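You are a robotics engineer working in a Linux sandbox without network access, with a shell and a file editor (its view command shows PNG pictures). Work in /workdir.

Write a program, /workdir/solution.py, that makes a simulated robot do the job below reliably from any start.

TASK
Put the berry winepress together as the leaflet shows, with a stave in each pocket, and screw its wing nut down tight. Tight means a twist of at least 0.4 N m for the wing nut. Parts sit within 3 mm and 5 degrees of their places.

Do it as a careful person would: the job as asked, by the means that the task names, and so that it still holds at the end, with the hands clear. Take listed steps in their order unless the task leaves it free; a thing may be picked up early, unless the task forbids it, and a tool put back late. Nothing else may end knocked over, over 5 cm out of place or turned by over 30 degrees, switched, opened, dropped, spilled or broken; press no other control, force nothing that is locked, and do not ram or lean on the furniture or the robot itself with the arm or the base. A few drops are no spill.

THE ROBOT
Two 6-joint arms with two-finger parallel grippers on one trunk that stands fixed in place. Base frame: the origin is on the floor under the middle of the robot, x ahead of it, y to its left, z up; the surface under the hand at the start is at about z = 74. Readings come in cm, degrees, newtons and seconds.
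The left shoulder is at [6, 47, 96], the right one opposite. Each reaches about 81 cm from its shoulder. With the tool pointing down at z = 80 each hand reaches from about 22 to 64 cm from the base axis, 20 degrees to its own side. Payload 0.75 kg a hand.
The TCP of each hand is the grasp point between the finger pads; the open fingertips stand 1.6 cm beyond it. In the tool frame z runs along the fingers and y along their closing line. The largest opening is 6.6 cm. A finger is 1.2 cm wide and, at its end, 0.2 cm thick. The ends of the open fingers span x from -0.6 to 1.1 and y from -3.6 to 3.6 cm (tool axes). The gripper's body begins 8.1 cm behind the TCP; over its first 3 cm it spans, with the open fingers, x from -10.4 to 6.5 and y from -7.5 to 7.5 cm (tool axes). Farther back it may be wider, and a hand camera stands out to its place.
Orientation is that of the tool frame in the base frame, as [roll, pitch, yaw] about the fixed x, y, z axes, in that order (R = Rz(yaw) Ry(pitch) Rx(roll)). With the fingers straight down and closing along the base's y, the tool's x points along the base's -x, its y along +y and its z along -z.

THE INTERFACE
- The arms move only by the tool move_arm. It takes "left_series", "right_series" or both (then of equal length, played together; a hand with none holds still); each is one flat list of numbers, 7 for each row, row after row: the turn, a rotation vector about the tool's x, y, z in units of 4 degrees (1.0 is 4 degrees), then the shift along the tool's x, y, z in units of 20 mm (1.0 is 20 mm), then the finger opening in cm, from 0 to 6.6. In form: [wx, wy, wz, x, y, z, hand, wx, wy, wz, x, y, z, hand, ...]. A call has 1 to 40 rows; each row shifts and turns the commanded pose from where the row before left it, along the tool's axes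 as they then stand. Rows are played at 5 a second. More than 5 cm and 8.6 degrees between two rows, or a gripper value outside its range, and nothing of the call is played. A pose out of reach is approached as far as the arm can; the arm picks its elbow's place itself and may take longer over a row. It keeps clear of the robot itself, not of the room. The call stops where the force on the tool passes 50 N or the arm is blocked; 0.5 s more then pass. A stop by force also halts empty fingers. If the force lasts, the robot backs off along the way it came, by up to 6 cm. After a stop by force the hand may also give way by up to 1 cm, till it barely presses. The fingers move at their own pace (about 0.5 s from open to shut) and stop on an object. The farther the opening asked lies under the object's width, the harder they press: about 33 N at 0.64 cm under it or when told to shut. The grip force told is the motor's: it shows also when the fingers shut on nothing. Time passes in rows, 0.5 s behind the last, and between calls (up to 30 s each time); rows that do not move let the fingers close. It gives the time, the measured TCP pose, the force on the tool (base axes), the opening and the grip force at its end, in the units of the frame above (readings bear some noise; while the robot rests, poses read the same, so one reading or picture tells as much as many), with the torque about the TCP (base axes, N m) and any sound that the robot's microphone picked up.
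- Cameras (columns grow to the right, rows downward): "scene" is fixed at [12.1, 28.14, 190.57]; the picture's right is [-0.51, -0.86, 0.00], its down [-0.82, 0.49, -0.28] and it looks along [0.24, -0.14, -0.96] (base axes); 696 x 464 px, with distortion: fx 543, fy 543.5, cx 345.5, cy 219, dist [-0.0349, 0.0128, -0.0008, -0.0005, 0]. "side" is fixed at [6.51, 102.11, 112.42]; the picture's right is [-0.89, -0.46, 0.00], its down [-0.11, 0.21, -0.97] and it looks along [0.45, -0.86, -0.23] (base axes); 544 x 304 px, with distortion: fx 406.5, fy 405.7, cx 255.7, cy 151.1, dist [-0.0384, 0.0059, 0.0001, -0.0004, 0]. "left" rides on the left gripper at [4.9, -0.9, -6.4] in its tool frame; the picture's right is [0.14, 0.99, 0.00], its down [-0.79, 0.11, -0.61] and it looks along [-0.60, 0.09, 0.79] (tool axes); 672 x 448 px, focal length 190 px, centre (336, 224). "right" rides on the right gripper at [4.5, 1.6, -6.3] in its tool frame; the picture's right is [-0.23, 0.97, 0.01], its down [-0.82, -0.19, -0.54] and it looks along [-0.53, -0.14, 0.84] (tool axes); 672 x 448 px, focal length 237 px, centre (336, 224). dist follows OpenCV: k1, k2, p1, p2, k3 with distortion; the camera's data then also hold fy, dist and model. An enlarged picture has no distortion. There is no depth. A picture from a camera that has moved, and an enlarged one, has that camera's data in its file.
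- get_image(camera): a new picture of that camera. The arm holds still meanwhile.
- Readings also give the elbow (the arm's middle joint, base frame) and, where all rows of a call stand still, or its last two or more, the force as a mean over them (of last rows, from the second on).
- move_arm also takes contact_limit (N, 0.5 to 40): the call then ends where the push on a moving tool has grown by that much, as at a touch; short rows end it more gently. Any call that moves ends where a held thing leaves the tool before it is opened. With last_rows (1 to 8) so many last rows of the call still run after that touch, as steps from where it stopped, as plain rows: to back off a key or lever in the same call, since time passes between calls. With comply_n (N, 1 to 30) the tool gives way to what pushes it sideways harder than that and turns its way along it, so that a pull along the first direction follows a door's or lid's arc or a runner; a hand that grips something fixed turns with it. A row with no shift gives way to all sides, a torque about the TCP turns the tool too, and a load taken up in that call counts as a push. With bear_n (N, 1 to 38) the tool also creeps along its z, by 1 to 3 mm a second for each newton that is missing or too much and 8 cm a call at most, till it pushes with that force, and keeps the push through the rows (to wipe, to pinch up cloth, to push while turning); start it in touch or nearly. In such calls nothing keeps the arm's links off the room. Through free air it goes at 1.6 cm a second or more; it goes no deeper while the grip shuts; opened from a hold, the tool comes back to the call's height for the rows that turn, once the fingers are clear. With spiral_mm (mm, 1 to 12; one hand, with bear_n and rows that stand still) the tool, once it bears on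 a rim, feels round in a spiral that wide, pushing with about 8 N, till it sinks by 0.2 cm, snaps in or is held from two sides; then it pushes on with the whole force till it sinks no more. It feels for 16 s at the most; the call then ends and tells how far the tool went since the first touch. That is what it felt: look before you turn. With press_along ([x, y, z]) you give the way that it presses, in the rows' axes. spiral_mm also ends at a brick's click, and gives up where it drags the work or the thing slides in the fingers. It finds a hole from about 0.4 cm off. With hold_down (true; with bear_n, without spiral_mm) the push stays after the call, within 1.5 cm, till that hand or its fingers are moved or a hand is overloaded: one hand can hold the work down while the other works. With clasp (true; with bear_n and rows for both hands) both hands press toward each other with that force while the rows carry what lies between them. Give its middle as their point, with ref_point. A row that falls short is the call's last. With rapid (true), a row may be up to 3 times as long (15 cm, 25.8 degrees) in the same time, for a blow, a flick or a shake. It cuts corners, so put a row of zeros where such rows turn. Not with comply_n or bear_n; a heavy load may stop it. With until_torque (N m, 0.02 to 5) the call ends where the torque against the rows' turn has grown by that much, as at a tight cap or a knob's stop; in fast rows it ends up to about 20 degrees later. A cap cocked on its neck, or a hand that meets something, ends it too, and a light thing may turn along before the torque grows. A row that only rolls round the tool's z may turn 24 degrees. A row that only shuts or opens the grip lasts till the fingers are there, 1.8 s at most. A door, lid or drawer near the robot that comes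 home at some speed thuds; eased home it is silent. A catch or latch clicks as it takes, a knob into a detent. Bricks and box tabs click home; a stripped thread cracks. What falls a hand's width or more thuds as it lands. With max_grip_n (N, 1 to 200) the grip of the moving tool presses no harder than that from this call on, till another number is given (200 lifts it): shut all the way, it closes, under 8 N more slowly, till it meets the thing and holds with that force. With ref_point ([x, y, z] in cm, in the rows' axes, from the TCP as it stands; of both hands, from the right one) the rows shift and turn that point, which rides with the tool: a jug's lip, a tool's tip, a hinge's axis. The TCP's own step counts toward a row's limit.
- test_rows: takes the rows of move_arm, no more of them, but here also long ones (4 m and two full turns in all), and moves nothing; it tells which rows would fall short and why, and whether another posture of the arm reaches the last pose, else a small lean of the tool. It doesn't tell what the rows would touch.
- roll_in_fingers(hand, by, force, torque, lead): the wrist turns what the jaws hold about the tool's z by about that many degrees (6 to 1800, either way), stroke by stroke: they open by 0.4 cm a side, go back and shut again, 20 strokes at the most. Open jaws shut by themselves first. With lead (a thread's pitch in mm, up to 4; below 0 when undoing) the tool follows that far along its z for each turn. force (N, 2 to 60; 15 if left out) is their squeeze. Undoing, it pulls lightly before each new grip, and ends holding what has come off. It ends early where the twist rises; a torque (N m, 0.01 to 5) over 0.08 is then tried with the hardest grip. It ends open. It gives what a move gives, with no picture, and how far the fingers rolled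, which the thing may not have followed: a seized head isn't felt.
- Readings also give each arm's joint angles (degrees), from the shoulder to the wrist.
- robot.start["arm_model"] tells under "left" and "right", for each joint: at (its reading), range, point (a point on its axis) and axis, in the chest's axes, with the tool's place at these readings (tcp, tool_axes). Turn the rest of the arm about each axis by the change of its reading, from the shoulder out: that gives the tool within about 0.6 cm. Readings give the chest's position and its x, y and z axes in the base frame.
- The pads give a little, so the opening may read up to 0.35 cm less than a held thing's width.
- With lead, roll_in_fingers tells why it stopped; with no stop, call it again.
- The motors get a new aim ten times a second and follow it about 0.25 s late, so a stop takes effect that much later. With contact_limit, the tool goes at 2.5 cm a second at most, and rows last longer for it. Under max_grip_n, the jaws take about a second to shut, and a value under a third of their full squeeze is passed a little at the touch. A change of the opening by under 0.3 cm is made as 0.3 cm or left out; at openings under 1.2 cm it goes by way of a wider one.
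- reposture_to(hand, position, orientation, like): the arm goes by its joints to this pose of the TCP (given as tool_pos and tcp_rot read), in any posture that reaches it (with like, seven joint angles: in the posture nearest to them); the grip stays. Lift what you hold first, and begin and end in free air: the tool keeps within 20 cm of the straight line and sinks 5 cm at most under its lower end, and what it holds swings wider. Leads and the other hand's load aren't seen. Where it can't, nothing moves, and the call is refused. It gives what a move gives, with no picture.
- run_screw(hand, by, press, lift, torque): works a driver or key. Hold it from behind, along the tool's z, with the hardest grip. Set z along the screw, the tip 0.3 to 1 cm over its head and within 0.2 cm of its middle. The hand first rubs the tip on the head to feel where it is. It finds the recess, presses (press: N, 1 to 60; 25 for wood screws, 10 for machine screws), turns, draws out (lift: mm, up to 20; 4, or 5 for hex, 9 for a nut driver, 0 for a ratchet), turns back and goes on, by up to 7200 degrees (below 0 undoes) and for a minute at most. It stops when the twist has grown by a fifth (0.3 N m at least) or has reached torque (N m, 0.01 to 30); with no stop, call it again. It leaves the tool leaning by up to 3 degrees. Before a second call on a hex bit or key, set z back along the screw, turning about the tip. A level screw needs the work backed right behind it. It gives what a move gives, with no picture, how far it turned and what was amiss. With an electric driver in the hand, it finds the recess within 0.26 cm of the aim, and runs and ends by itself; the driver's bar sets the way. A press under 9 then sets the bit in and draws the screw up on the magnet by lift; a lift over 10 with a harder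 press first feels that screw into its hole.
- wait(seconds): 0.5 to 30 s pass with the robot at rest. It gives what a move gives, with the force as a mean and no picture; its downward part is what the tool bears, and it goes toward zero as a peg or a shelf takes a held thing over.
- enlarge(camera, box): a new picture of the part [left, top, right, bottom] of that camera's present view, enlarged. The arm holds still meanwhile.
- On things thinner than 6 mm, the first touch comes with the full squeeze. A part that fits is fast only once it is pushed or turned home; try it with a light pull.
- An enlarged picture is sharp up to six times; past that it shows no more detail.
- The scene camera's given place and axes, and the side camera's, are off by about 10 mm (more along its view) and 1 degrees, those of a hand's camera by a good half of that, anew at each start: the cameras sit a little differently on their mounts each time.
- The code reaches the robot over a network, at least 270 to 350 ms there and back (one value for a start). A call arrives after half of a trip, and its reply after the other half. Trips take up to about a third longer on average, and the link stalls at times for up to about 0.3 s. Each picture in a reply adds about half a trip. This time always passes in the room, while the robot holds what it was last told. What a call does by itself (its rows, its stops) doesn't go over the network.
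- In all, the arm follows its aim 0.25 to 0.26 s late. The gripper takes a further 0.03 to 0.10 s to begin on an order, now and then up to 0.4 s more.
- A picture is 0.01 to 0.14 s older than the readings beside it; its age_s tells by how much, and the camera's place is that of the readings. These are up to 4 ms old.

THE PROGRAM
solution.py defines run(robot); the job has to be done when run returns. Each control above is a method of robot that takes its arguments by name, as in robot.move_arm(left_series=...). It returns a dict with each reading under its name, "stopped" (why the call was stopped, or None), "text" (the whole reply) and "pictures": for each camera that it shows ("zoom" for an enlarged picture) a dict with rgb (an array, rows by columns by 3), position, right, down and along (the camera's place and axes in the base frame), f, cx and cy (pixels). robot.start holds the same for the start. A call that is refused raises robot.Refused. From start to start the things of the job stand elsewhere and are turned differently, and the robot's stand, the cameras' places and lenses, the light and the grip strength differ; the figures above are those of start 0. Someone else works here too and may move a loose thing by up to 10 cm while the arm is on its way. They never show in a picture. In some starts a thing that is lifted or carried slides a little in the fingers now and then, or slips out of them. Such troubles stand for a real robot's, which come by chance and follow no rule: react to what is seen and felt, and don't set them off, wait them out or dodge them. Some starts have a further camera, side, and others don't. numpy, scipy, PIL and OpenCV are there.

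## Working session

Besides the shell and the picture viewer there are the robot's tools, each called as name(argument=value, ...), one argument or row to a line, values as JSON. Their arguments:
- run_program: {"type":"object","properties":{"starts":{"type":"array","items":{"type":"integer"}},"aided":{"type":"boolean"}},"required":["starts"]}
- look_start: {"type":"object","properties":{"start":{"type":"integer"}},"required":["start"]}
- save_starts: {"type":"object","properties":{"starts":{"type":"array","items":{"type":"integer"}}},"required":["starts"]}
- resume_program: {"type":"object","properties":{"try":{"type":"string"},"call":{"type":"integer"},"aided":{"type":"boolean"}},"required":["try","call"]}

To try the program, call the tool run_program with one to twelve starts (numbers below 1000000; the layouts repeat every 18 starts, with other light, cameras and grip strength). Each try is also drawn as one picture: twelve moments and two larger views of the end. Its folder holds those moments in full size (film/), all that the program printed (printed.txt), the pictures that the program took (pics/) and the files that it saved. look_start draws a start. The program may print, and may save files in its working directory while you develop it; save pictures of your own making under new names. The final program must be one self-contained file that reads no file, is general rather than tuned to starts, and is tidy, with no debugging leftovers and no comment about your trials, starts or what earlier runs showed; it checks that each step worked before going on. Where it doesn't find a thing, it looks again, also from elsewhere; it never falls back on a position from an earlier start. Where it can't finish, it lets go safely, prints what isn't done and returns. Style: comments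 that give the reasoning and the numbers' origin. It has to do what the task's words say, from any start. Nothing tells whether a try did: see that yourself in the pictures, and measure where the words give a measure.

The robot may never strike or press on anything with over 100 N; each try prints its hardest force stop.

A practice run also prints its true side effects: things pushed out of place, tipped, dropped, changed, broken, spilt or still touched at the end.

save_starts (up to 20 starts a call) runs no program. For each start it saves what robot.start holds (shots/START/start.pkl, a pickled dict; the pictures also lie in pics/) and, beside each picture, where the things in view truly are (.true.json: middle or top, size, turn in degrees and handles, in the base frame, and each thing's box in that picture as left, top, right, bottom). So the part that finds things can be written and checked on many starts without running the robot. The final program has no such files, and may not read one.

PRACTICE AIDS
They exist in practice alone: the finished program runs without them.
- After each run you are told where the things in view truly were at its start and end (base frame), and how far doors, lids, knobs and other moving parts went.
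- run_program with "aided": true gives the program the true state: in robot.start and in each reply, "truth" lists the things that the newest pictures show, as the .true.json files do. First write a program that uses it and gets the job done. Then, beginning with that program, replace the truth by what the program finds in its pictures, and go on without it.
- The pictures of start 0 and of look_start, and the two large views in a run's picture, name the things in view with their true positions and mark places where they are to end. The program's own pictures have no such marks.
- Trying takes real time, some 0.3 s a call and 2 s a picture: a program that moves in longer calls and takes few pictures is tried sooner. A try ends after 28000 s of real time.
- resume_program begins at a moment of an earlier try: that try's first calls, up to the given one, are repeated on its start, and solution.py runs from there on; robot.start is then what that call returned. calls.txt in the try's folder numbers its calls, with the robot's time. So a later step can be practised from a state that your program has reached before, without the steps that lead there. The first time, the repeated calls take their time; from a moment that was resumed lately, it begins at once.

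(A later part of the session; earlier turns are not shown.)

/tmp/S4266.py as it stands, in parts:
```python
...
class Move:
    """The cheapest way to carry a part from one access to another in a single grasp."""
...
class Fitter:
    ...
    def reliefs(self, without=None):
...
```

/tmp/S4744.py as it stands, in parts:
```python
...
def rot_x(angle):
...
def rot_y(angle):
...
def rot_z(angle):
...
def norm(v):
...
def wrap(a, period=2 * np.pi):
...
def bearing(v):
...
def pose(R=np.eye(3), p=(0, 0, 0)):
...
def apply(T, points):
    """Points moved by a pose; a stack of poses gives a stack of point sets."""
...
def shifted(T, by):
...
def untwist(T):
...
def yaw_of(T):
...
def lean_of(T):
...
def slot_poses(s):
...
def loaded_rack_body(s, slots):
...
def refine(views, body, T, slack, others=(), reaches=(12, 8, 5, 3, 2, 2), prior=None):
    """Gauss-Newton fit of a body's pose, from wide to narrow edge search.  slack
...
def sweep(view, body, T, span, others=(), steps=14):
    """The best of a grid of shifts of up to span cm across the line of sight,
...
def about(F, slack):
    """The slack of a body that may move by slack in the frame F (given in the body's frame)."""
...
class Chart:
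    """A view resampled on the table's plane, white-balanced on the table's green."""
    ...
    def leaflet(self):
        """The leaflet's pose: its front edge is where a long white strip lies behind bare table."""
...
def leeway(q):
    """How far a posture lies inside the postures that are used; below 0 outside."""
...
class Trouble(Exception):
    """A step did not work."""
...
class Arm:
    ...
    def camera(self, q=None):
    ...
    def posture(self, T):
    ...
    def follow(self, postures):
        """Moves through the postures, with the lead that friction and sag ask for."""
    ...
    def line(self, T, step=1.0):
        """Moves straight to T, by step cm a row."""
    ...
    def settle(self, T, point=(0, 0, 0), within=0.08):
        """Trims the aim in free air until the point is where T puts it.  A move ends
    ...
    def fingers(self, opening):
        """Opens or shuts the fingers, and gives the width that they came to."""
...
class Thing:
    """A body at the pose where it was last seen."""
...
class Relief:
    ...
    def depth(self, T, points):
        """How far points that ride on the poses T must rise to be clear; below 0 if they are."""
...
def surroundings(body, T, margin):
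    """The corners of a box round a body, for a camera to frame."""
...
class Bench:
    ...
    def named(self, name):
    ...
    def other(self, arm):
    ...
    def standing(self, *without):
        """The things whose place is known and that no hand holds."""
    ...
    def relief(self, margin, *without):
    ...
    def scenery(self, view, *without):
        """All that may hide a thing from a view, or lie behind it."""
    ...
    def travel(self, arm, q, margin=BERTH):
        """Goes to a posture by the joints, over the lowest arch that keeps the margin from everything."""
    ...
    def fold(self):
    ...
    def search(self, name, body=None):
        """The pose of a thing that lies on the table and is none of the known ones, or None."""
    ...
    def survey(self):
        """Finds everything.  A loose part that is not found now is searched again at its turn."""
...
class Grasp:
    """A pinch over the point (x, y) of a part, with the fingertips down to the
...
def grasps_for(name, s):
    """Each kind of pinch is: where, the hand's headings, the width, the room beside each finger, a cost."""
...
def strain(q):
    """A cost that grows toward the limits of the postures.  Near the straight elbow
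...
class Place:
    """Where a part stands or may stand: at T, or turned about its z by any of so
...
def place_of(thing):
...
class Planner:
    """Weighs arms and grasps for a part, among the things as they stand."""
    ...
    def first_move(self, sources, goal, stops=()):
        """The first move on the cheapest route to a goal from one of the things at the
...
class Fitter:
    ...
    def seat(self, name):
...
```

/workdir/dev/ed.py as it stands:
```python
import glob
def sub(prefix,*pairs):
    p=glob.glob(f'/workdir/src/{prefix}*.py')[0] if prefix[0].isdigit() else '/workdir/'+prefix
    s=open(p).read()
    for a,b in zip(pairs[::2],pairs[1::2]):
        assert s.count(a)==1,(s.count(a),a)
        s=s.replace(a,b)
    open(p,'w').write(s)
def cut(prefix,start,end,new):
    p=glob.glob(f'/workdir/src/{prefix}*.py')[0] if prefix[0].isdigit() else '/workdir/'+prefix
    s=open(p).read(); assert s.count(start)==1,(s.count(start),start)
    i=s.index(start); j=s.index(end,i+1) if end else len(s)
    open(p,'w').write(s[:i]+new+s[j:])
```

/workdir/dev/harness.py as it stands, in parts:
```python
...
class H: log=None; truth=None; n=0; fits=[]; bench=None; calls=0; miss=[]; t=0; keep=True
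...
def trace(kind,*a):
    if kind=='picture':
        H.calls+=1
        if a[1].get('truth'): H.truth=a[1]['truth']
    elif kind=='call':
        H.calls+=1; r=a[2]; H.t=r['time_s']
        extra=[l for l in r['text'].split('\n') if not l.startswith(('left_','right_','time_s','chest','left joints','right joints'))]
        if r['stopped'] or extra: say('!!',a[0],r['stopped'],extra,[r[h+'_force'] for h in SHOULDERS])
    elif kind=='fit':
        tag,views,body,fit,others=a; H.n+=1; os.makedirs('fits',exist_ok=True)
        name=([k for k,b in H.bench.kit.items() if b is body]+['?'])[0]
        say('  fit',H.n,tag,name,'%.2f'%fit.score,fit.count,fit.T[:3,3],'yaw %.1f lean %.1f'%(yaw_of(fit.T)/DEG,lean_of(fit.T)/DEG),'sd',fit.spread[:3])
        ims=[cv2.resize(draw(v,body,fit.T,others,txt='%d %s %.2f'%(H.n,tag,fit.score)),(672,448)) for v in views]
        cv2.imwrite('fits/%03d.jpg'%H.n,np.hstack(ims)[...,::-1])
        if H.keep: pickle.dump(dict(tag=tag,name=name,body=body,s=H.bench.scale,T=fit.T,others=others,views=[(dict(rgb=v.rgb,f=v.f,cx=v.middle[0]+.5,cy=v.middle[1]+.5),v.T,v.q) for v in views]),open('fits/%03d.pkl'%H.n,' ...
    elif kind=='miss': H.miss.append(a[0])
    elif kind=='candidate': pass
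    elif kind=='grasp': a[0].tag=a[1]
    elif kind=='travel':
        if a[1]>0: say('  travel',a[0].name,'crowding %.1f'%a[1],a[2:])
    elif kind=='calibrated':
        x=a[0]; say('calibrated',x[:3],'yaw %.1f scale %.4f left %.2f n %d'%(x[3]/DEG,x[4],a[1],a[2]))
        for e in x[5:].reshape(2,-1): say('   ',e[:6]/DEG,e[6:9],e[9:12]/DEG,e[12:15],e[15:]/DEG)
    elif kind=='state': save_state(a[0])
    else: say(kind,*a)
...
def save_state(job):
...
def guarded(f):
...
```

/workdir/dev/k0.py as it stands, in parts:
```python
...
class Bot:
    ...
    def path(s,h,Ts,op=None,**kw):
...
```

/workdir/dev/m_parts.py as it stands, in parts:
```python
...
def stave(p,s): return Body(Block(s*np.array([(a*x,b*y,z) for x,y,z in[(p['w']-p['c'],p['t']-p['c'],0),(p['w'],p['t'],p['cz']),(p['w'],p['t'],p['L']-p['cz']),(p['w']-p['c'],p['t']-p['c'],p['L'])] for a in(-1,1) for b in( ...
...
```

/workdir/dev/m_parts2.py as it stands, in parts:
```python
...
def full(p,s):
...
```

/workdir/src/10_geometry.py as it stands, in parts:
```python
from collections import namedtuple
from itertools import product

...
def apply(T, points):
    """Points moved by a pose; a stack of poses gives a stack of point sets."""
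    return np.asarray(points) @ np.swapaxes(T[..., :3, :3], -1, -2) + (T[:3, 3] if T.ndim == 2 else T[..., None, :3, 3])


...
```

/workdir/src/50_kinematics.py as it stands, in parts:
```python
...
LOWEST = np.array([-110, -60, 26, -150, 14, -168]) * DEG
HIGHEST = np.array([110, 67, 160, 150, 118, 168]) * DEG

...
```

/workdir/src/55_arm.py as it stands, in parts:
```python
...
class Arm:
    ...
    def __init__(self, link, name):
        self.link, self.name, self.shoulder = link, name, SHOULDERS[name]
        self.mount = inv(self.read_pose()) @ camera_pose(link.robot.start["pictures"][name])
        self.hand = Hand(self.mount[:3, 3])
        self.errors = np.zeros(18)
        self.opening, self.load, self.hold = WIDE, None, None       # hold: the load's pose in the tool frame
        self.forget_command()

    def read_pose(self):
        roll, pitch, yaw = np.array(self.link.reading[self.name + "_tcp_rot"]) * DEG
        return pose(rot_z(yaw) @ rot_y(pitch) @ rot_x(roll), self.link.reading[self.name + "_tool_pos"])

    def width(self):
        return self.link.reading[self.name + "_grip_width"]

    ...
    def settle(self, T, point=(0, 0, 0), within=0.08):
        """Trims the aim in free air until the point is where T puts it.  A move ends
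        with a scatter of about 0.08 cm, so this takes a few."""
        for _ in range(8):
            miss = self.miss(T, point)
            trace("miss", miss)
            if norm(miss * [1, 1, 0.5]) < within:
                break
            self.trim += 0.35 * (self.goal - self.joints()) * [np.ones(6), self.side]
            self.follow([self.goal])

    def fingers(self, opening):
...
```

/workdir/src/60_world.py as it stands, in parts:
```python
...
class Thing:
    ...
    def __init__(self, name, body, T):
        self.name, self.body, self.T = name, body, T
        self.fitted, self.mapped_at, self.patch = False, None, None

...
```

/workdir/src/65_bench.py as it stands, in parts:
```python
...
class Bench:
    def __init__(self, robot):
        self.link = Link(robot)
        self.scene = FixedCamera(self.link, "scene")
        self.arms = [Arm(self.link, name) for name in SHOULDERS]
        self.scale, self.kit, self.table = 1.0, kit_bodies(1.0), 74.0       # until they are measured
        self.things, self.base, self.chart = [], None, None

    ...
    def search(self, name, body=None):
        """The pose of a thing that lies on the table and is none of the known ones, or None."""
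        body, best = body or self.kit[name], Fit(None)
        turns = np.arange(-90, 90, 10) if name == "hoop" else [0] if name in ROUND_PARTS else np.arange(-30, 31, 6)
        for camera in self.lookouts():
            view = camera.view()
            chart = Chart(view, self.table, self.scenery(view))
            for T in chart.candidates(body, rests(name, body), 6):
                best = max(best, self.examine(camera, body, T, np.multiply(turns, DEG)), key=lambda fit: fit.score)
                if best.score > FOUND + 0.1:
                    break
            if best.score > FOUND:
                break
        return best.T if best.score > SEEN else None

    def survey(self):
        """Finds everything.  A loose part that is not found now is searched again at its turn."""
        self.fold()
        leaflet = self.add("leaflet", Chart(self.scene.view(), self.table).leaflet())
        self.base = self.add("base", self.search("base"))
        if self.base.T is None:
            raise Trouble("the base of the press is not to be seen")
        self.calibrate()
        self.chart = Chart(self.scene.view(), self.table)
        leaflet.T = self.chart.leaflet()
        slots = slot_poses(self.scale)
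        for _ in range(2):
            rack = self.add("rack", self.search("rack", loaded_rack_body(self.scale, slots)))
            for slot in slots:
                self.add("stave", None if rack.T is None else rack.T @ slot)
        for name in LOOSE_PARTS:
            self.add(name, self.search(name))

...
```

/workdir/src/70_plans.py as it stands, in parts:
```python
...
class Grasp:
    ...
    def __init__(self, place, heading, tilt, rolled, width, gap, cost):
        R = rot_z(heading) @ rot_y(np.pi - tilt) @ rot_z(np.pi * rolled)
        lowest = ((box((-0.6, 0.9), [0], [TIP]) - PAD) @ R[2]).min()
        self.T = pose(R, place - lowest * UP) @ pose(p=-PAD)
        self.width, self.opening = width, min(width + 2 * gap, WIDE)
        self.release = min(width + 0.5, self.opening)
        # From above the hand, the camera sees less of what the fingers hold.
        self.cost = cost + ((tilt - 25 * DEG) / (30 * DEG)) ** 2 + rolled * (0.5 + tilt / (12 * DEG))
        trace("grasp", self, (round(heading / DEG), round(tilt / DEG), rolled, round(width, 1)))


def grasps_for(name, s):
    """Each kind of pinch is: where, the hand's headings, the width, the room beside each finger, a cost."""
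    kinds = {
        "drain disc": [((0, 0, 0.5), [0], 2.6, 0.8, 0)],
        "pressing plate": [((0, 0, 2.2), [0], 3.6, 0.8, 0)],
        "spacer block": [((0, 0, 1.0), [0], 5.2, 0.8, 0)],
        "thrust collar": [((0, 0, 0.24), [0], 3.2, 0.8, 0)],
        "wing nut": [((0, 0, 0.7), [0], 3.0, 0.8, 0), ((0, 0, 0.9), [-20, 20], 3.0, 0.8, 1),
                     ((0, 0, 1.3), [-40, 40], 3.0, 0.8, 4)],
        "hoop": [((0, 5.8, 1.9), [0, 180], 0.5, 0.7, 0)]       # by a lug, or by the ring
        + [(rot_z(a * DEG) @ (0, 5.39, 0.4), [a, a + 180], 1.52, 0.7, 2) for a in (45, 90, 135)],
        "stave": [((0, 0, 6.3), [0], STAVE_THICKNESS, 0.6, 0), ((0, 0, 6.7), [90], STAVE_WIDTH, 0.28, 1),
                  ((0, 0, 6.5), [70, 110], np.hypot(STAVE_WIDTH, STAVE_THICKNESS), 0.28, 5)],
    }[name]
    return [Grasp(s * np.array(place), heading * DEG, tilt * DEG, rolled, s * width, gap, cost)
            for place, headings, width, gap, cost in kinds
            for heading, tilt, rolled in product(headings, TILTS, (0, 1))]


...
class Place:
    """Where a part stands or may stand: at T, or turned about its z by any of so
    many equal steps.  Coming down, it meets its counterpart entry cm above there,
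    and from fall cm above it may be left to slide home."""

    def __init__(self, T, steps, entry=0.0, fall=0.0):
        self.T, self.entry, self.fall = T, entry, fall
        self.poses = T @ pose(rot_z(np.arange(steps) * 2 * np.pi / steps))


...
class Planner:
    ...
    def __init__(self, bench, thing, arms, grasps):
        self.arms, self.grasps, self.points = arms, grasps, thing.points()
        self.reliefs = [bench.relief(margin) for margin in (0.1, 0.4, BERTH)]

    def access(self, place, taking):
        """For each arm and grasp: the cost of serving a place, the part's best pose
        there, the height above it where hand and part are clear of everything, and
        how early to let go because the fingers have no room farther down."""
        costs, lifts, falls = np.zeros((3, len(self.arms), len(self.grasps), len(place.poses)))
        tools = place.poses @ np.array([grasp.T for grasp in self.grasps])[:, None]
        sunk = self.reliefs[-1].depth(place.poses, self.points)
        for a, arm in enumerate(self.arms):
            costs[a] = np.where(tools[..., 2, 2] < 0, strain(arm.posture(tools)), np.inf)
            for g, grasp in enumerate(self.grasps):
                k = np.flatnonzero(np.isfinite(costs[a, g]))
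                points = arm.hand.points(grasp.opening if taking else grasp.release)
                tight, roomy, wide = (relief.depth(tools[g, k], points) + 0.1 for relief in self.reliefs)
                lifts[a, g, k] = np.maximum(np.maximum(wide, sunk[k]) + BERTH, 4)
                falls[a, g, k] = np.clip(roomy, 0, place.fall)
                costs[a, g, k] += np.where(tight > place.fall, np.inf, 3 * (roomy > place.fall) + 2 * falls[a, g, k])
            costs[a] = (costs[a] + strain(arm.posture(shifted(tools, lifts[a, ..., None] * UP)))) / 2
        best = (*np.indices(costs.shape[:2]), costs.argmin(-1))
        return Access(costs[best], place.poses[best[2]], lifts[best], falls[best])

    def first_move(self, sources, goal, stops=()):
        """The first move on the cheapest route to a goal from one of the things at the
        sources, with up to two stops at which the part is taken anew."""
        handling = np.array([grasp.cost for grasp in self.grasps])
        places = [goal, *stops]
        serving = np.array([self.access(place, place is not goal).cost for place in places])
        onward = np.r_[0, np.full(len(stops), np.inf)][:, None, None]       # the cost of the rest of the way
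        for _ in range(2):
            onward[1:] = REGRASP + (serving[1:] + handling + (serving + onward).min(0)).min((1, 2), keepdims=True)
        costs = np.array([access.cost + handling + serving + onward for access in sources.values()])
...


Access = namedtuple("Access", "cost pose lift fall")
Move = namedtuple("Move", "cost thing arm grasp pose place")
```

```bash
cd /workdir && python - <<'E'
import sys; sys.path.insert(0,'dev')
from ed import *
sub('70','''((0, 0, 6.5), [70, 110], np.hypot(STAVE_WIDTH, STAVE_THICKNESS), 0.28, 5)],''','''((-0.8, 0, 6.5), [0], STAVE_THICKNESS, 0.6, 2)],''',
'''    and from fall cm above it may be left to slide home."""

    def __init__(self, T, steps, entry=0.0, fall=0.0):
        self.T, self.entry, self.fall = T, entry, fall
        self.poses = T @ pose(rot_z(np.arange(steps) * 2 * np.pi / steps))
''','''    and from fall cm above it may be left to slide home.  At a cost, it may come
    turned by play, which the counterpart then takes out."""

    def __init__(self, T, steps, entry=0.0, fall=0.0, play=0.0):
        self.T, self.entry, self.fall = T, entry, fall
        turns, askew = np.meshgrid(np.arange(steps) * 2 * np.pi / steps, np.unique([-play, 0, play]))
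        self.poses, self.costs = T @ pose(rot_z((turns + askew).ravel())), np.abs(askew.ravel()) / DEG

    def has(self, thing):
        """Whether a thing sits here, a little closer than the 3 mm and 5 degrees that the job asks for."""
        return thing.T is not None and norm((thing.T - self.T)[:3, 3]) < 0.27 and lean_of(thing.T) < 4 * DEG
''',
'strain(arm.posture(tools)), np.inf)','strain(arm.posture(tools)) / 2 + place.costs, np.inf)',
'''                tight, roomy, wide = (relief.depth(tools[g, k], points) + 0.1 for relief in self.reliefs)
''','''                tight, roomy = (relief.depth(tools[g, k], points) + 0.1 for relief in self.reliefs)
                wide = self.berth.depth(tools[g, k], arm.hand.points(WIDE))
''',
'''3 * (roomy > place.fall) + 2 * falls[a, g, k])''','''1.5 * (roomy > place.fall) + falls[a, g, k])''',
'''costs[a] = (costs[a] + strain(arm.posture(shifted(tools, lifts[a, ..., None] * UP)))) / 2''','''costs[a] += strain(arm.posture(shifted(tools, lifts[a, ..., None] * UP))) / 2''',
'self.reliefs = [bench.relief(margin) for margin in (0.1, 0.4, BERTH)]','*self.reliefs, self.berth = (bench.relief(margin) for margin in (0.1, 0.4, BERTH))',
'self.reliefs[-1].depth','self.berth.depth',
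'''        trace("grasp", self, (round(heading / DEG), round(tilt / DEG), rolled, round(width, 1)))
''','''        trace("grasp", self, (round(heading / DEG), round(tilt / DEG), rolled, round(float(width), 1), cost))

    def as_held(self, hold):
        """This grasp, or what has become of it if the part has slid in the fingers."""
        slip = untwist(pose(p=-PAD) @ hold @ self.T @ pose(p=PAD))
        if norm(slip[:3]) < 0.3 and norm(slip[3:]) < 3 * DEG:
            return self
        grasp = copy(self)
        grasp.T = inv(hold)
        return grasp
''')
sub('10','from itertools','from copy import copy\nfrom itertools')
sub('50','[110, 67, 160','[110, 69, 160')
sub('55','''            if norm(miss * [1, 1, 0.5]) < within:
                break
''','''            if norm(miss * [1, 1, 0.5]) < within:
                break
            if norm(miss) > 1:
                raise Trouble(f"something is in the {self.name} hand's way")
''')
sub('60','self.fitted, self.mapped_at, self.patch = False, None, None','self.mapped_at, self.patch = None, None')
sub('65','''        self.things, self.base, self.chart = [], None, None''','''        self.things, self.base = [], None''',
'''        self.chart = Chart(self.scene.view(), self.table)
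        leaflet.T = self.chart.leaflet()''','''        leaflet.T = Chart(self.scene.view(), self.table).leaflet()''',
'''        turns = np.arange(-90, 90, 10) if name == "hoop" else [0] if name in ROUND_PARTS else np.arange(-30, 31, 6)
''','''        widest = 0 if name in ROUND_PARTS else {"hoop": 90, "base": 54}.get(name, 30)    # what the chart leaves open
        turns = np.arange(-widest, widest + 1, 6) * DEG
''','np.multiply(turns, DEG)','turns')
E
cat > src/80_skills.py <<'E'
# --------------------------------------------------------------------------
# Skills: taking a part, seeing how it sits in the fingers, putting it in.
# --------------------------------------------------------------------------

NEAR = (24, 16, 12, 8, 5, 3, 2, 2)      # how far to look for edges in a hand camera's close-ups, in pixels


class Fitter:
    def __init__(self, bench):
        self.bench = bench

    def watch(self, arm):
        """Parks an arm out of the other's reach, with its camera on the press."""
        place = arm.shoulder * [1, 0.9, 1] + [24, 0, 10]
        sight = apply(self.bench.base.T, 12 * UP) - place
        tilt = np.arctan2(norm(sight[:2]), -sight[2]) - 5 * DEG
        q = arm.posture(pose(rot_z(bearing(sight)) @ rot_y(np.pi - tilt), place))
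        if norm(q - arm.goal) > 0.05:
            self.bench.travel(arm, q, 3)
            arm.fingers(WIDE)

    def rise(self, arm):
        """Lifts the hand straight up until its load and its open fingers are clear of everything."""
        T, points = arm.tool(arm.goal), np.vstack([arm.points(), arm.hand.points(WIDE)])
        heights = np.arange(0, self.bench.relief(BERTH).depth(T, points) + BERTH + 1, 0.5)
        reachable = leeway(arm.posture(shifted(T, heights[:, None] * UP))) > min(leeway(arm.goal), 0) - 3 * DEG
        if reachable[1:2].any():
            arm.line(shifted(T, heights[np.logical_and.accumulate(reachable)].max() * UP))

    def look(self, arm, thing, T, slack):
        """Fits a thing near T to close-ups by both hands' cameras, which see it from two sides."""
        views = [camera.view(surroundings(thing.body, T, 1.5)) for camera in (arm, self.bench.other(arm))]
        others = self.bench.scenery(views[0], thing)
        fit = refine(views, thing.body, T, slack, others, NEAR)
        trace("fit", "look", views, thing.body, fit, others)
        return fit

    def group(self, thing):
        """The things that move as one with a thing, and their body in the frame of the first."""
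        bench = self.bench
        for rack in bench.standing():
            if rack.name == "rack":
                slots = (rack.T @ slot_poses(bench.scale))[:, :3, 3]
                staves = [stave for stave in bench.standing(rack) if norm(slots - stave.T[:3, 3]).min() < 0.7]
                if thing in (rack, *staves):
                    return [rack, *staves], loaded_rack_body(bench.scale, [inv(rack.T) @ stave.T for stave in staves])
        return [thing], thing.body

    def sight(self, arm, thing):
        """Corrects a thing's pose from a close-up by the hand that is about to take it."""
        things, body = self.group(thing)
        T = things[0].T
        view = arm.view(surroundings(body, T, 2))
        others = self.bench.scenery(view, *things)
        level = pose(T[:3, :3].T, body.centre)
        slack = about(level, [0.8, 0.8, 0.1, 0.004, 0.004, 0 if thing.name in ROUND_PARTS else 0.06])
        fit = refine([view], body, sweep(view, body, T, 1.4, others)[1], slack, others, prior=T)
        trace("fit", "take", [view], body, fit, others)
        trace("  moved by", untwist(inv(T) @ fit.T))
        if fit.score < SEEN:
            raise Trouble(f"the {thing.name} is not where it was")
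        for member in things:
            member.T = fit.T @ inv(T) @ member.T

    def take(self, move):
        """Picks a thing up.  Gives False, with nothing touched, if a closer look calls for a new plan."""
        bench, arm, thing, grasp = self.bench, move.arm, move.thing, move.grasp
        self.watch(bench.other(arm))
        thing.T, arm.opening = move.pose, WIDE
        bench.travel(arm, arm.posture(shifted(move.pose @ grasp.T, move.lift * UP)))
        self.sight(arm, thing)
        T = thing.T @ grasp.T
        if norm((T - move.pose @ grasp.T)[:3, 3]) > 0.6:
            return False
        arm.opening = grasp.opening
        for height in (2.2, 0):
            arm.line(shifted(T, height * UP), 0.5 + height / 4)
            arm.settle(shifted(T, height * UP), PAD, 0.12)
        width = arm.fingers(0)
        trace("  gripped", width, round(grasp.width, 2), arm.miss(T, PAD))
        if not -0.45 < width - grasp.width < 0.3:       # the pads give by up to 0.35 cm
            arm.fingers(grasp.opening)
            raise Trouble(f"the fingers missed the {thing.name}")
        hold = inv(arm.tool()) @ thing.T
        arm.load, arm.grasp = thing, grasp
        arm.hold = shifted(hold, -apply(hold @ grasp.T, PAD) * [0, 1, 0])       # the fingers centre it
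        arm.line(shifted(T, 2 * UP), 0.4)
        self.rise(arm)
        return True

    def inspect_hold(self, arm):
        """Measures how the load sits in the fingers, and gives how far its foot was from where it was thought."""
        tool, foot = arm.tool(), arm.hold[:3, 3]
        slack = about(inv(arm.hold) @ pose(p=PAD), [0.4, 0.1, 0.4, 0.04, 0.1, 0.04])
        fit = self.look(arm, arm.load, tool @ arm.hold, slack)
        trace("  slid", untwist(pose(p=-PAD) @ inv(tool) @ fit.T @ inv(arm.hold) @ pose(p=PAD)) / [1, 1, 1, DEG, DEG, DEG], round(fit.score, 2))
        if fit.score < 0.2:
            raise Trouble(f"the {arm.load.name} is not seen in the fingers")
        arm.hold = inv(tool) @ fit.T
        arm.grasp = arm.grasp.as_held(arm.hold)
        return norm(arm.hold[:3, 3] - foot)

    def bring(self, arm, place):
        """Carries the load over a place.  Gives its pose there, and how far above that to let go."""
        planned = None
        while planned is not arm.grasp:
            planned = arm.grasp
            access = Planner(self.bench, arm.load, [arm], [planned]).access(place, False)
            cost, T, lift, fall = (x[0, 0] for x in access)
            if not np.isfinite(cost):
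                raise Trouble(f"the {arm.load.name} cannot be put down as it is held")
            self.bench.travel(arm, arm.posture(shifted(T @ planned.T, lift * UP)))
            self.inspect_hold(arm)
        trace("  over place: lift %.1f fall %.2f" % (lift, fall))
        return T, fall

    def lower(self, arm, T, entry, height):
        """Lowers the load into its counterpart, to a height above the pose T."""
        def go(z, step):
            tool = shifted(T, z * UP) @ inv(arm.hold)
            arm.line(tool, step)
            return tool, arm.hold[:3, 3]

        def sinks(z):
            miss = arm.miss(*go(z, 0.3))
            trace("  down", round(z, 2), miss, arm.link.reading[arm.name + "_force"])
            return miss[2] < 0.4

        arm.settle(*go((arm.tool() @ arm.hold - T)[2, 3] - 0.8, 1.0), 0.15)
        for _ in range(4):
            arm.settle(*go(entry + 0.4, 0.6))
            if self.inspect_hold(arm) > 0.08:
                arm.settle(*go(entry + 0.4, 0.6))
            if all(sinks(z) for z in [z for z in (entry - 0.7, entry - 1.5) if z > height] + [height]):
                self.inspect_hold(arm)
                miss = (arm.tool() @ arm.hold - T)[:3, 3]
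                if norm(miss[:2]) < 0.3 and miss[2] < height + 0.4:
                    return
        raise Trouble(f"the {arm.load.name} does not go in")

    def let_go(self, arm, T):
        """Leaves the load at the pose T, and looks at where it came to rest."""
        thing = arm.load
        arm.fingers(arm.grasp.release)
        arm.load, thing.T = None, T
        self.rise(arm)
        arm.fingers(WIDE)
        fit = self.look(arm, thing, T, [0.2, 0.2, 0.5, 0.04, 0.04, 0.04])
        trace("  sits", untwist(inv(T) @ fit.T) / [1, 1, 1, DEG, DEG, DEG], round(fit.score, 2))
        if fit.score < SEEN:
            raise Trouble(f"the {thing.name} is not seen in its place")
        thing.T = fit.T

    def put(self, arm, place):
        T, fall = self.bring(arm, place)
        self.lower(arm, T, place.entry, fall)
        self.let_go(arm, T)
E
cat > src/85_nut.py <<'E'
# --------------------------------------------------------------------------
# The wing nut.  So far out, a leaning hand cannot go round with it, so it is
# started in the fingers, run down with a fingertip on its wings, and gripped
# again for the last twist.
# --------------------------------------------------------------------------

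PITCH = 0.175       # cm a turn
TIGHT = 1.0         # N m as read: the 0.4 asked for, up to 0.3 of friction in the reading, and a reserve


class Nut:
    def __init__(self, fitter, seat):
        self.fitter, self.bench, self.seat = fitter, fitter.bench, seat
        self.thing = self.bench.named("wing nut")[0]

    def height(self):
        return self.thing.T[2, 3] - self.seat.T[2, 3]

    def on_spindle(self):
        return self.thing.T is not None and norm((self.thing.T - self.seat.T)[:2, 3]) < 0.4

    def start(self, arm):
        """Sets the held nut on the spindle and turns it on as far as the arm goes."""
        fitter, entry = self.fitter, self.seat.entry
        T, _ = fitter.bring(arm, self.seat)

        def swing(T, way):
            """The poses from T on, turned that way, as far as the arm serves them with ease."""
            poses = T @ pose(rot_z(way * np.arange(0, 130, 3) * DEG))
            costs = sum(strain(arm.posture(shifted(poses, z * UP) @ inv(arm.hold))) for z in (entry, entry + 4))
            return poses[:max(np.logical_and.accumulate(costs < costs.min() + 5).sum(), 1)]

        poses = np.vstack([swing(T, 1)[:22][::-1], swing(T, -1)[1:22]])
        arm.follow(arm.posture(shifted(poses[:len(swing(T, 1)[:22])][::-1], (entry + BERTH) * UP) @ inv(arm.hold)))
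        # The spindle's cone takes 0.37 cm of the nut.  An aim 0.4 cm lower presses it on the thread with some 3 N.
        fitter.lower(arm, poses[0], entry, entry - 0.3)
        poses = shifted(poses, (entry - 0.8) * UP)
        arm.line(poses[0] @ inv(arm.hold), 0.2)
        trace("  nut pressed", (arm.tool() @ arm.hold - self.seat.T)[:3, 3] - entry * UP, len(poses) * 3)
        arm.follow(arm.posture(poses @ inv(arm.hold)))
        trace("  nut turned", (arm.tool() @ arm.hold - self.seat.T)[:3, 3] - entry * UP)
        arm.line(shifted(arm.tool(arm.goal), 0.3 * UP))
        fitter.let_go(arm, shifted(poses[-1], 0.4 * UP))

    def look(self, arm, yaw):
        """Measures the nut's pose, given about where its wings point."""
        thing = self.thing
        for guess in yaw + np.array([0, -25, 25, -50, 50, -75, 75]) * DEG:
            fit = self.fitter.look(arm, thing, pose(rot_z(guess), thing.T[:3, 3]), [0.1, 0.1, 0.2, 0.01, 0.01, 0.2])
            if fit.score > SEEN:
                thing.T = fit.T
                trace("  nut height %.3f yaw %.1f" % (self.height(), yaw_of(fit.T) / DEG))
                return
        raise Trouble("the wing nut is not to be seen")

    def stroke(self, step):
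        """With shut fingers, pushes a wing clockwise on the half circle that leads
        away from the arm.  Gives whether the nut went along all the way."""
        bench, centre, s = self.bench, self.thing.T[:3, 3], self.bench.scale
        arm = min(bench.arms, key=lambda arm: norm(centre - arm.shoulder))
        away = bearing(centre - arm.shoulder)
        # The fingers push from 16 degrees behind the wing's middle, and come down 30 degrees behind it.
        first = away + (yaw_of(self.thing.T) - away - 25 * DEG) % np.pi + 55 * DEG
        angles = np.append(np.arange(first, away + 17 * DEG, -8 * DEG), away + 15 * DEG)
        tilts = np.array([30, 36, 42, 48])[:, None] * DEG
        tips = centre + rot_z(angles) @ (s * np.array([3.4, 0, 2.2]))
        ways = pose(rot_z(away) @ rot_y(np.pi - tilts), tips) @ pose(p=-TIP * UP)
        costs = strain(arm.posture(shifted(ways, 3 * UP))).max(1) + np.arange(len(tilts)) / 2
        if not np.isfinite(costs.min()):
            raise Trouble("the wing nut is out of reach")
        way = ways[costs.argmin()]
        self.fitter.watch(bench.other(arm))
        arm.opening = 0
        bench.travel(arm, arm.posture(shifted(way[0], 3.5 * UP)), 1.0)
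        arm.line(way[0], 0.6)
        arm.settle(way[0], TIP * UP, 0.2)
        for k in range(1, len(way), step):
            arm.follow(arm.posture(way[k:k + step]))
            reached = bearing(apply(arm.tool(), TIP * UP) - centre)
            lag, force = wrap(reached - angles[k:k + step][-1]), norm(arm.reading("force"))
            trace("  push", round((reached - away) / DEG) % 360, "lag %.1f force %.0f" % (lag / DEG, force))
            # A free nut holds the fingers back by 7 degrees at most, and friction reads as up to 28 N.
            free = lag < 14 * DEG and force < 36
            if not free:
                break
        back = way[np.abs(wrap(angles - reached - 8 * DEG)).argmin()]
        arm.line(back)
        arm.line(shifted(back, 3.5 * UP))
        self.look(arm, reached - 16 * DEG)
        return free

    def twist(self):
        """Grips the hub and turns it clockwise.  Where the pads slip, the fingers come
        to bear on the wings 40 degrees on.  Gives whether the nut got tight."""
        bench, s, options = self.bench, self.bench.scale, []
        turns = np.arange(24, -121, -4) * DEG
        poses = pose(rot_z(yaw_of(self.thing.T)), self.seat.T[:3, 3] + max(self.height(), 0) * UP)
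        for arm, tilt, half in product(bench.arms, (24, 33, 41, 48), (0, np.pi)):
            grasp = Grasp(s * UP, half, tilt * DEG, 0, 3 * s, WIDE, 0)
            way = poses @ pose(rot_z(turns)) @ grasp.T
            costs = strain(arm.posture(way)) + strain(arm.posture(shifted(way, 4.5 * UP)))
            for k in np.flatnonzero(np.isfinite(costs) & (turns > -56 * DEG)):
                end = k + np.logical_and.accumulate(np.isfinite(costs[k:])).sum()
                short = max(turns[end - 1] / DEG + 76, 0) + 3 * max(7 - (end - k), 0)
                options.append((costs[k] + grasp.cost + abs(turns[k] / DEG + 16) / 8 + short / 2, arm, way[k:end]))
        if not options:
            raise Trouble("neither hand can grip the wing nut")
        cost, arm, way = min(options, key=lambda option: option[0])
        trace("  twist", arm.name, round(cost, 1), len(way))
        self.fitter.watch(bench.other(arm))
        arm.fingers(WIDE)
        bench.travel(arm, arm.posture(shifted(way[0], 4.5 * UP)))
        arm.line(way[0], 0.5)
        arm.settle(way[0], PAD, 0.15)
        arm.fingers(0)
        for T in way[1:]:
            arm.line(T, 0.3)
            torque = arm.reading("ft_torque")[2]
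            trace("  torque", torque, arm.reading("force"), arm.width())
            if torque > TIGHT:
                break
        arm.fingers(WIDE)
        self.fitter.rise(arm)
        self.look(arm, yaw_of(self.thing.T) - 15 * DEG)
        return torque > TIGHT

    def screw(self):
        """Runs the nut down and tightens it."""
        for _ in range(int(2 * max(self.height(), 0) / PITCH) + 8):
            # Small steps over the last turn and a half let the fingers meet the seat gently.
            if not self.stroke(1 if self.height() < 1.5 * PITCH else 8) and self.twist():
                if self.height() > 0.3:
                    raise Trouble("the wing nut binds above its seat")
                return
        raise Trouble("the wing nut does not get tight")
E
cat > src/90_run.py <<'E'
# --------------------------------------------------------------------------
# The job.
# --------------------------------------------------------------------------

# The leaflet's steps, with the height of each part's underside over the table.
STACK = {"drain disc": DECK, "stave": POCKET_FLOOR, "hoop": POCKET_FLOOR + STAVE_LENGTH - 1.3,
         "pressing plate": DECK + 1.8, "spacer block": DECK + 5.4, "thrust collar": DECK + 8.0, "wing nut": DECK + 9.2}


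class Job:
    def __init__(self, bench):
        self.bench, self.fitter = bench, Fitter(bench)
        s, self.seats = bench.scale, {}
        for name, height in STACK.items():
            T = shifted(bench.base.T, s * height * UP)
            if name == "stave":
                poses = T @ pose(rot_z(np.arange(18, 360, 36) * DEG)) @ pose(rot_z(90 * DEG), (s * POCKET_RADIUS, 0, 0))
                self.seats[name] = [Place(T, 2, s * (DECK - height), 1.45 * s, 3 * DEG) for T in poses]
            elif name == "hoop":
                self.seats[name] = [Place(T, 2, 1.3 * s, 0.3)]
            else:
                self.seats[name] = [Place(T, 24, s * (SPINDLE_TOP - height), 2.0)]
        self.nut, self.tight = Nut(self.fitter, self.seats["wing nut"][0]), False

    def empty_seats(self, name):
        if name == "wing nut" and self.nut.on_spindle():
            return []
        return [seat for seat in self.seats[name] if not any(map(seat.has, self.bench.named(name)))]

    def loose(self, name):
        return [thing for thing in self.bench.named(name) if not any(seat.has(thing) for seat in self.seats[name])]

    def spots(self, thing):
        """Bare places on the table, spread over the room between the robot and the press."""
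        grid = box(np.arange(26, 58, 2), np.arange(-56, 57, 2), [self.bench.table])
        grid = grid[self.bench.relief(thing.body.radius + 1.5).depth(pose(p=grid), [UP]) < 0]
        wishes = box((32, 46), (-40, -20, -8, 0, 8, 20, 40), [0])
        spots = grid[np.unique(norm(grid - wishes[:, None]).argmin(1))]
        if thing.name in ROUND_PARTS:
            return [Place(pose(p=spot), 24) for spot in spots]
        return [Place(pose(rot_z(yaw * DEG), spot), 2) for spot in spots for yaw in range(0, 180, 30)]

    def plan(self, name):
        """The next move for a kind of part."""
        bench, seats = self.bench, self.empty_seats(name)
        things = [thing for thing in self.loose(name) if thing.T is not None]
        if not things:
            raise Trouble(f"a {name} is not to be found")
        grasps = grasps_for(name, bench.scale)
        planner = Planner(bench, things[0], bench.arms, grasps)
        sources = [planner.access(place_of(thing), True) for thing in things]
        # Staves are shared out so that each pocket gets one that an arm can bring there, and
        # the pocket that has most to lose once its neighbours are filled comes first.
        filled = copy(bench)
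        filled.things = bench.things + [Thing(name, bench.kit[name], seat.T) for seat in seats]
        taking = np.array([source.cost for source in sources]) + [grasp.cost for grasp in grasps]
        now, later = (np.minimum([(taking + p.access(seat, False).cost).min((1, 2)) for seat in seats], 40)
                      for p in (planner, Planner(filled, things[0], bench.arms, grasps)))
        pairs = linear_sum_assignment(now + 0.3 * np.minimum(later - now, 8))
        k, t = (index[(later - 0.9 * now)[pairs].argmax()] for index in pairs)
        move = planner.first_move(things[t], sources[t], seats[k], self.spots(things[t]) if now[k, t] > 16 else [])
        trace("PLAN", name, self.seats[name].index(seats[k]), "%.1f" % move.cost, move.arm.name, move.grasp.tag, "" if move.place is seats[k] else move.place.T[:3, 3])
        return move

    def advance(self):
        """Makes one move in the first step that is not done."""
        name = next((name for name in STACK if self.empty_seats(name)), None)
        trace("state", self)
        if name is None:
            self.nut.screw()
            self.tight = True
            return
        move = self.plan(name)
        if not np.isfinite(move.cost):
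            if name != "wing nut":
                raise Trouble(f"no hand can bring the {name} to its place")
            self.nut.stroke(8)      # far out, it can be gripped only with its wings in line with the arm
        elif self.fitter.take(move):
            if move.place is self.nut.seat:
                self.nut.start(move.arm)
            else:
                self.fitter.put(move.arm, move.place)


def run(robot):
    bench = Bench(robot)
    bench.survey()
    job = Job(bench)
    for _ in range(60):
        if not job.tight:
            job.advance()
    bench.fold()
E
python - <<'E'
import sys; sys.path.insert(0,'dev')
from ed import *
cut('70','    def first_move(','Access = named','''    def first_move(self, thing, source, goal, stops):
        """The first move on the cheapest route from the access at a thing's place to a goal,
        with up to two stops at which the thing is taken anew."""
        handling = np.array([grasp.cost for grasp in self.grasps])
        places = [goal, *stops]
        serving = np.array([self.access(place, place is not goal).cost for place in places])
        onward = np.r_[0, np.full(len(stops), np.inf)][:, None, None]       # the cost of the rest of the way
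        for _ in range(2):
            onward[1:] = REGRASP + (serving[1:] + handling + (serving + onward).min(0)).min((1, 2), keepdims=True)
        costs = source.cost + handling + serving + onward
        p, a, g = np.unravel_index(costs.argmin(), costs.shape)
        return Move(costs.min(), thing, self.arms[a], self.grasps[g], source.pose[a, g], source.lift[a, g], places[p])


''')
sub('70','grasp pose place','grasp pose lift place')
sub('55','''        self.opening, self.load, self.hold = WIDE, None, None       # hold: the load's pose in the tool frame
''','''        self.opening, self.load, self.grasp = WIDE, None, None
        self.hold = None        # the load's pose in the tool frame
''','''    def read_pose(self):
        roll, pitch, yaw = np.array(self.link.reading[self.name + "_tcp_rot"]) * DEG
        return pose(rot_z(yaw) @ rot_y(pitch) @ rot_x(roll), self.link.reading[self.name + "_tool_pos"])
''','''    def reading(self, what):
        return self.link.reading[f"{self.name}_{what}"]

    def read_pose(self):
        roll, pitch, yaw = np.array(self.reading("tcp_rot")) * DEG
        return pose(rot_z(yaw) @ rot_y(pitch) @ rot_x(roll), self.reading("tool_pos"))
''','self.link.reading[self.name + "_grip_width"]','self.reading("grip_width")')
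sub('dev/harness.py',"elif kind=='state': save_state(a[0])","elif kind=='state': H.bench=a[0].bench; save_state(None)")
E
cat > dev/t_plan.py <<'E'
from harness import *
import harness; harness.say=lambda *a:None
def tag(m): return '%4.1f%s%d/%d%s'%(m.cost,m.arm.name[0],m.grasp.tag[0],m.grasp.tag[1],' r'[m.grasp.tag[2]]) if m.cost<999 else '  NONE  '
for s in map(int,sys.argv[1:]):
    _,b,_,_=pickle.load(open(f'/workdir/dev/states/{s}.pkl','rb')); J=Job(b); t0=time.time(); out=[]
    for name in STACK:
        while J.empty_seats(name):
            m=J.plan(name); out.append((name[:2] if name!='stave' else str(J.seats[name].index(m.place)) if m.place in J.seats[name] else 'relay')+':'+tag(m)); m.thing.T=m.place.T
    print(s,' '.join(out),'%.0fs'%(time.time()-t0),flush=True)
E
cd dev; export OMP_NUM_THREADS=1; (python t_plan.py 0 1 2 3 4 5 6 7 8 > /tmp/p1 2>&1 &  python t_plan.py 9 10 11 12 13 14 15 16 17 >/tmp/p2 2>&1; wait); cat /tmp/p1 /tmp/p2 | sed 's/: /:/g' | python -c "
import sys,re
for l in sys.stdin:
    w=l.split(); print(w[0],[x for x in w[1:] if not re.search(r':[0-6]\.',x)])"
```

```text
0 ['pr:11.5r0/24', 'th:11.3r0/24', '10s']
1 ['8s']
2 ['0:9.7l0/63', '7s']
3 ['3:7.6l0/55', '7s']
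4 ['8s']
5 ['wi:', 'NONE', '13s']
6 ['pr:7.2r0/48', 'th:8.1l0/24r', '12s']
7 ['1:7.4l0/41', '0:9.5r90/48', '6s']
8 ['10s']
9 ['11s']
10 ['0:8.5l0/63', '6s']
11 ['0:8.7l0/63', 'ho:7.2l180/63', '6s']
12 ['wi:', 'NONE', '13s']
13 ['8:7.1r0/63', '9:11.2r0/55', '0:8.2l90/48', 'sp:8.6r0/55', 'th:13.0r0/33', 'wi:8.2r-20/55', '8s']
14 ['8s']
15 ['12s']
16 ['9:8.2r90/48', '8s']
17 ['4:12.1r0/33r', '8:11.5r0/33r', '0:11.9l0/63', '9:11.5l90/55', '3:7.9l90/24', 'wi:7.7r-20/41', '6s']
```

```bash
cd /workdir && df -h . | tail -1; du -sh runs; cat > solution.py <<'E'
import sys; sys.path.insert(0,'/workdir/dev')
from harness import *
run=guarded(dv.run)
E
python - <<'E'
import sys; sys.path.insert(0,'dev')
from ed import *
sub('dev/harness.py',"    elif kind=='candidate': pass","    elif kind=='candidate': pass\n    elif kind=='bench': H.bench=a[0]")
sub('65',"        self.things, self.base = [], None\n","        self.things, self.base = [], None\n        trace(\"bench\", self)\n")
E
```

```text
/dev/vda        252G  4.7G   77G   6% /
2.3G	runs
```

run_program(
  starts=[0,17,5,6],
  aided=true,
)

```text
start 0: the program ran to its end; ended at 740 s after 358 calls; force stops 0; side effects: hb stave is still touched; picture: runs/027_start0/film.png
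truly, at the start (base frame, cm): stave middle [46.3, 46.4, 78.7], turned 70.0 degrees; stave middle [44.9, 42.7, 78.7], turned 70.0 degrees; stave middle [43.6, 39.0, 78.7], turned 70.0 degrees; stave middle [42.2, 35.3, 78.7], turned 70.0 degrees; stave middle [40.9, 31.6, 78.7], turned 70.0 degrees; stave middle [34.2, -1.2, 78.7], turned 95.0 degrees; stave middle [34.6, -5.2, 78.7], turned 95.0 degrees; stave middle [35.0, -9.1, 78.7], turned 95.0 degrees; stave middle [35.3, -13.0, 78.7], turned -85.0 degrees; stave middle [35.7, -17.0, 78.7], turned 95.0 degrees; drain disc middle [57.0, 51.8, 74.9], turned -55.0 degrees; pressing plate middle [50.0, -14.0, 75.8], turned 139.0 degrees; spacer block middle [43.1, -32.9, 75.3], turned -158.0 degrees; thrust collar middle [58.9, -18.6, 74.6], turned -49.0 degrees; hoop middle [35.9, 15.3, 75.8], turned -161.0 degrees; wing nut middle [56.7, -29.6, 75.7], turned 54.0 degrees
truly, at the end (base frame, cm): stave middle [50.3, 7.6, 81.3], turned 110.0 degrees; stave middle [44.6, 42.8, 78.7], turned 70.0 degrees; stave middle [51.9, 13.1, 81.3], turned -141.0 degrees; stave middle [59.6, 10.9, 81.3], turned -69.0 degrees; stave middle [40.6, 31.7, 78.7], turned 70.0 degrees; stave middle [34.2, -1.1, 78.7], turned 95.0 degrees; stave middle [57.7, 13.3, 81.3], turned 147.0 degrees; stave middle [50.3, 10.6, 83.3], turned 75.0 degrees; stave middle [52.2, 5.1, 81.3], turned -33.0 degrees; stave middle [58.0, 5.4, 81.3], turned 38.0 degrees; drain disc middle [54.9, 9.1, 80.4], turned -53.0 degrees; pressing plate middle [50.0, -14.0, 75.8], turned 139.0 degrees; spacer block middle [43.1, -32.9, 75.3], turned -158.0 degrees; thrust collar middle [58.9, -18.6, 74.6], turned -49.0 degrees; hoop middle [35.9, 15.3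, 75.8], turned -161.0 degrees; wing nut middle [56.7, -29.6, 75.7], turned 54.0 degrees
EXC ^^^^^^^^^^^
  File "/tmp/S4834.py", line 1443, in lower
    raise Trouble(f"the {arm.load.name} does not go in")
dv.Trouble: the stave does not go in

start 17: the program ran to its end; ended at 698 s after 329 calls; force stops 0; side effects: hb stave is still touched; picture: runs/027_start17/film.png
truly, at the start (base frame, cm): stave middle [48.6, 34.8, 78.6], turned 74.0 degrees; stave middle [47.5, 31.0, 78.6], turned 74.0 degrees; stave middle [46.4, 27.2, 78.6], turned 74.0 degrees; stave middle [45.4, 23.4, 78.6], turned 74.0 degrees; stave middle [44.3, 19.6, 78.6], turned -104.0 degrees; stave middle [47.6, -17.7, 78.6], turned 47.0 degrees; stave middle [44.7, -20.4, 78.6], turned 43.0 degrees; stave middle [41.9, -23.1, 78.6], turned -135.0 degrees; stave middle [39.0, -25.8, 78.6], turned 43.0 degrees; stave middle [36.2, -28.5, 78.6], turned 43.0 degrees; drain disc middle [58.3, 50.0, 74.8], turned -104.0 degrees; pressing plate middle [65.8, -31.9, 75.6], turned 177.0 degrees; spacer block middle [32.3, -7.7, 75.2], turned 98.0 degrees; thrust collar middle [42.2, -44.2, 74.5], turned 63.0 degrees; hoop middle [58.9, 28.3, 75.6], turned 98.0 degrees; wing nut middle [67.5, -13.5, 75.5], turned 69.0 degrees
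truly, at the end (base frame, cm): stave middle [48.5, 34.8, 78.6], turned 75.0 degrees; stave middle [62.7, 2.0, 84.6], turned 102.0 degrees; stave middle [46.4, 27.2, 78.6], turned 75.0 degrees; stave middle [45.3, 23.4, 78.6], turned 75.0 degrees; stave middle [44.3, 19.6, 78.6], turned -104.0 degrees; stave middle [47.3, -17.9, 78.6], turned 46.0 degrees; stave middle [44.4, -20.6, 78.6], turned 43.0 degrees; stave middle [41.6, -23.3, 78.6], turned -135.0 degrees; stave middle [59.5, -2.8, 81.1], turned -154.0 degrees; stave middle [53.1, 3.9, 81.1], turned -118.0 degrees; drain disc middle [57.3, 1.7, 80.3], turned 140.0 degrees; pressing plate middle [65.8, -31.9, 75.6], turned 177.0 degrees; spacer block middle [32.3, -7.7, 75.2], turned 98.0 degrees; thrust collar middle [42.2, -44.2, 74.5], turned 63.0 degrees; hoop middle [58.9, 28.3, 75.6], turned 98.0 degrees; wing nut middle [67.5, -13.5, 75.5], turned 69.0 degrees
EXC "/tmp/S4826.py", line 892, in settle
    raise Trouble(f"something is in the {self.name} hand's way")
dv.Trouble: something is in the left hand's way

start 5: the program ran to its end; ended at 1053 s after 485 calls; force stops 0; side effects: hb hoop is still touched; picture: runs/027_start5/film.png
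truly, at the start (base frame, cm): stave middle [42.0, 32.0, 79.4], turned 58.0 degrees; stave middle [39.9, 28.5, 79.4], turned 58.0 degrees; stave middle [37.7, 25.0, 79.4], turned 58.0 degrees; stave middle [35.5, 21.5, 79.4], turned 58.0 degrees; stave middle [33.4, 18.0, 79.4], turned 59.0 degrees; stave middle [44.6, -13.3, 79.4], turned 71.0 degrees; stave middle [43.1, -17.1, 79.4], turned 70.0 degrees; stave middle [41.7, -21.0, 79.4], turned 73.0 degrees; stave middle [40.3, -24.8, 79.4], turned 70.0 degrees; stave middle [38.8, -28.7, 79.4], turned -113.0 degrees; drain disc middle [43.6, 46.8, 75.4], turned -24.0 degrees; pressing plate middle [54.0, -42.3, 76.3], turned 171.0 degrees; spacer block middle [43.0, -44.0, 75.8], turned -61.0 degrees; thrust collar middle [62.3, -40.8, 75.1], turned 28.0 degrees; hoop middle [31.5, 0.8, 76.3], turned -76.0 degrees; wing nut middle [65.6, -10.6, 76.2], turned -43.0 degrees
truly, at the end (base frame, cm): stave middle [43.3, -1.1, 82.1], turned 103.0 degrees; stave middle [53.4, 1.2, 82.1], turned 103.0 degrees; stave middle [48.8, 5.2, 82.1], turned -5.0 degrees; stave middle [51.8, 3.9, 82.1], turned -41.0 degrees; stave middle [45.0, -3.8, 82.1], turned -41.0 degrees; stave middle [47.9, -5.0, 82.1], turned -6.0 degrees; stave middle [43.7, 2.1, 82.1], turned 67.0 degrees; stave middle [51.0, -4.3, 82.1], turned 31.0 degrees; stave middle [53.1, -1.9, 82.1], turned -113.0 degrees; stave middle [45.7, 4.5, 82.1], turned 31.0 degrees; drain disc middle [48.4, 0.1, 81.1], turned 32.0 degrees; pressing plate middle [54.0, -42.3, 76.3], turned 171.0 degrees; spacer block middle [43.0, -44.0, 75.8], turned -61.0 degrees; thrust collar middle [62.3, -40.8, 75.1], turned 28.0 degrees; hoop middle [48.4, 0.0, 87.2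], turned -95.0 degrees; wing nut middle [65.6, -10.6, 76.2], turned -43.0 degrees
EXC ^^^^^^^^^^^^
  File "/tmp/S4812.py", line 1443, in lower
    raise Trouble(f"the {arm.load.name} does not go in")
dv.Trouble: the hoop does not go in

start 6: the program ran to its end; ended at 925 s after 448 calls; force stops 0; side effects: hb hoop is still touched; picture: runs/027_start6/film.png
truly, at the start (base frame, cm): stave middle [25.8, 46.9, 77.8], turned 105.0 degrees; stave middle [26.8, 43.1, 77.8], turned -76.0 degrees; stave middle [27.8, 39.3, 77.8], turned 105.0 degrees; stave middle [28.8, 35.5, 77.8], turned 103.0 degrees; stave middle [29.8, 31.7, 77.8], turned 101.0 degrees; stave middle [37.8, -0.8, 77.8], turned 45.0 degrees; stave middle [35.0, -3.6, 77.8], turned 45.0 degrees; stave middle [32.2, -6.4, 77.8], turned 45.0 degrees; stave middle [29.5, -9.2, 77.8], turned 45.0 degrees; stave middle [26.7, -12.0, 77.8], turned 42.0 degrees; drain disc middle [40.9, 57.3, 74.0], turned -84.0 degrees; pressing plate middle [57.6, -7.4, 74.9], turned 170.0 degrees; spacer block middle [29.1, -29.1, 74.4], turned -80.0 degrees; thrust collar middle [41.4, 4.3, 73.7], turned 166.0 degrees; hoop middle [46.8, 26.4, 74.9], turned 142.0 degrees; wing nut middle [56.8, 7.5, 74.8], turned -8.0 degrees
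truly, at the end (base frame, cm): stave middle [47.6, 13.2, 80.4], turned -110.0 degrees; stave middle [45.8, 10.8, 80.4], turned -146.0 degrees; stave middle [38.3, 16.5, 80.4], turned -110.0 degrees; stave middle [40.2, 19.0, 80.4], turned 34.0 degrees; stave middle [38.3, 13.5, 80.4], turned -74.0 degrees; stave middle [40.0, 11.0, 80.4], turned 143.0 degrees; stave middle [47.7, 16.3, 80.4], turned 106.0 degrees; stave middle [42.9, 10.0, 80.4], turned 178.0 degrees; stave middle [46.0, 18.8, 80.4], turned -38.0 degrees; stave middle [43.2, 19.8, 80.4], turned -2.0 degrees; drain disc middle [42.9, 14.9, 79.5], turned 170.0 degrees; pressing plate middle [57.6, -7.4, 74.9], turned 170.0 degrees; spacer block middle [29.1, -29.1, 74.4], turned -80.0 degrees; thrust collar middle [41.4, 4.3, 73.7], turned 166.0 degrees; hoop middle [42.6, 14.7, 92.7], turned -92.0 degrees; wing nut middle [56.8, 7.5, 74.8], turned -8.0 degrees
EXC .py", line 1402, in inspect_hold
    raise Trouble(f"the {arm.load.name} is not seen in the fingers")
dv.Trouble: the hoop is not seen in the fingers
```

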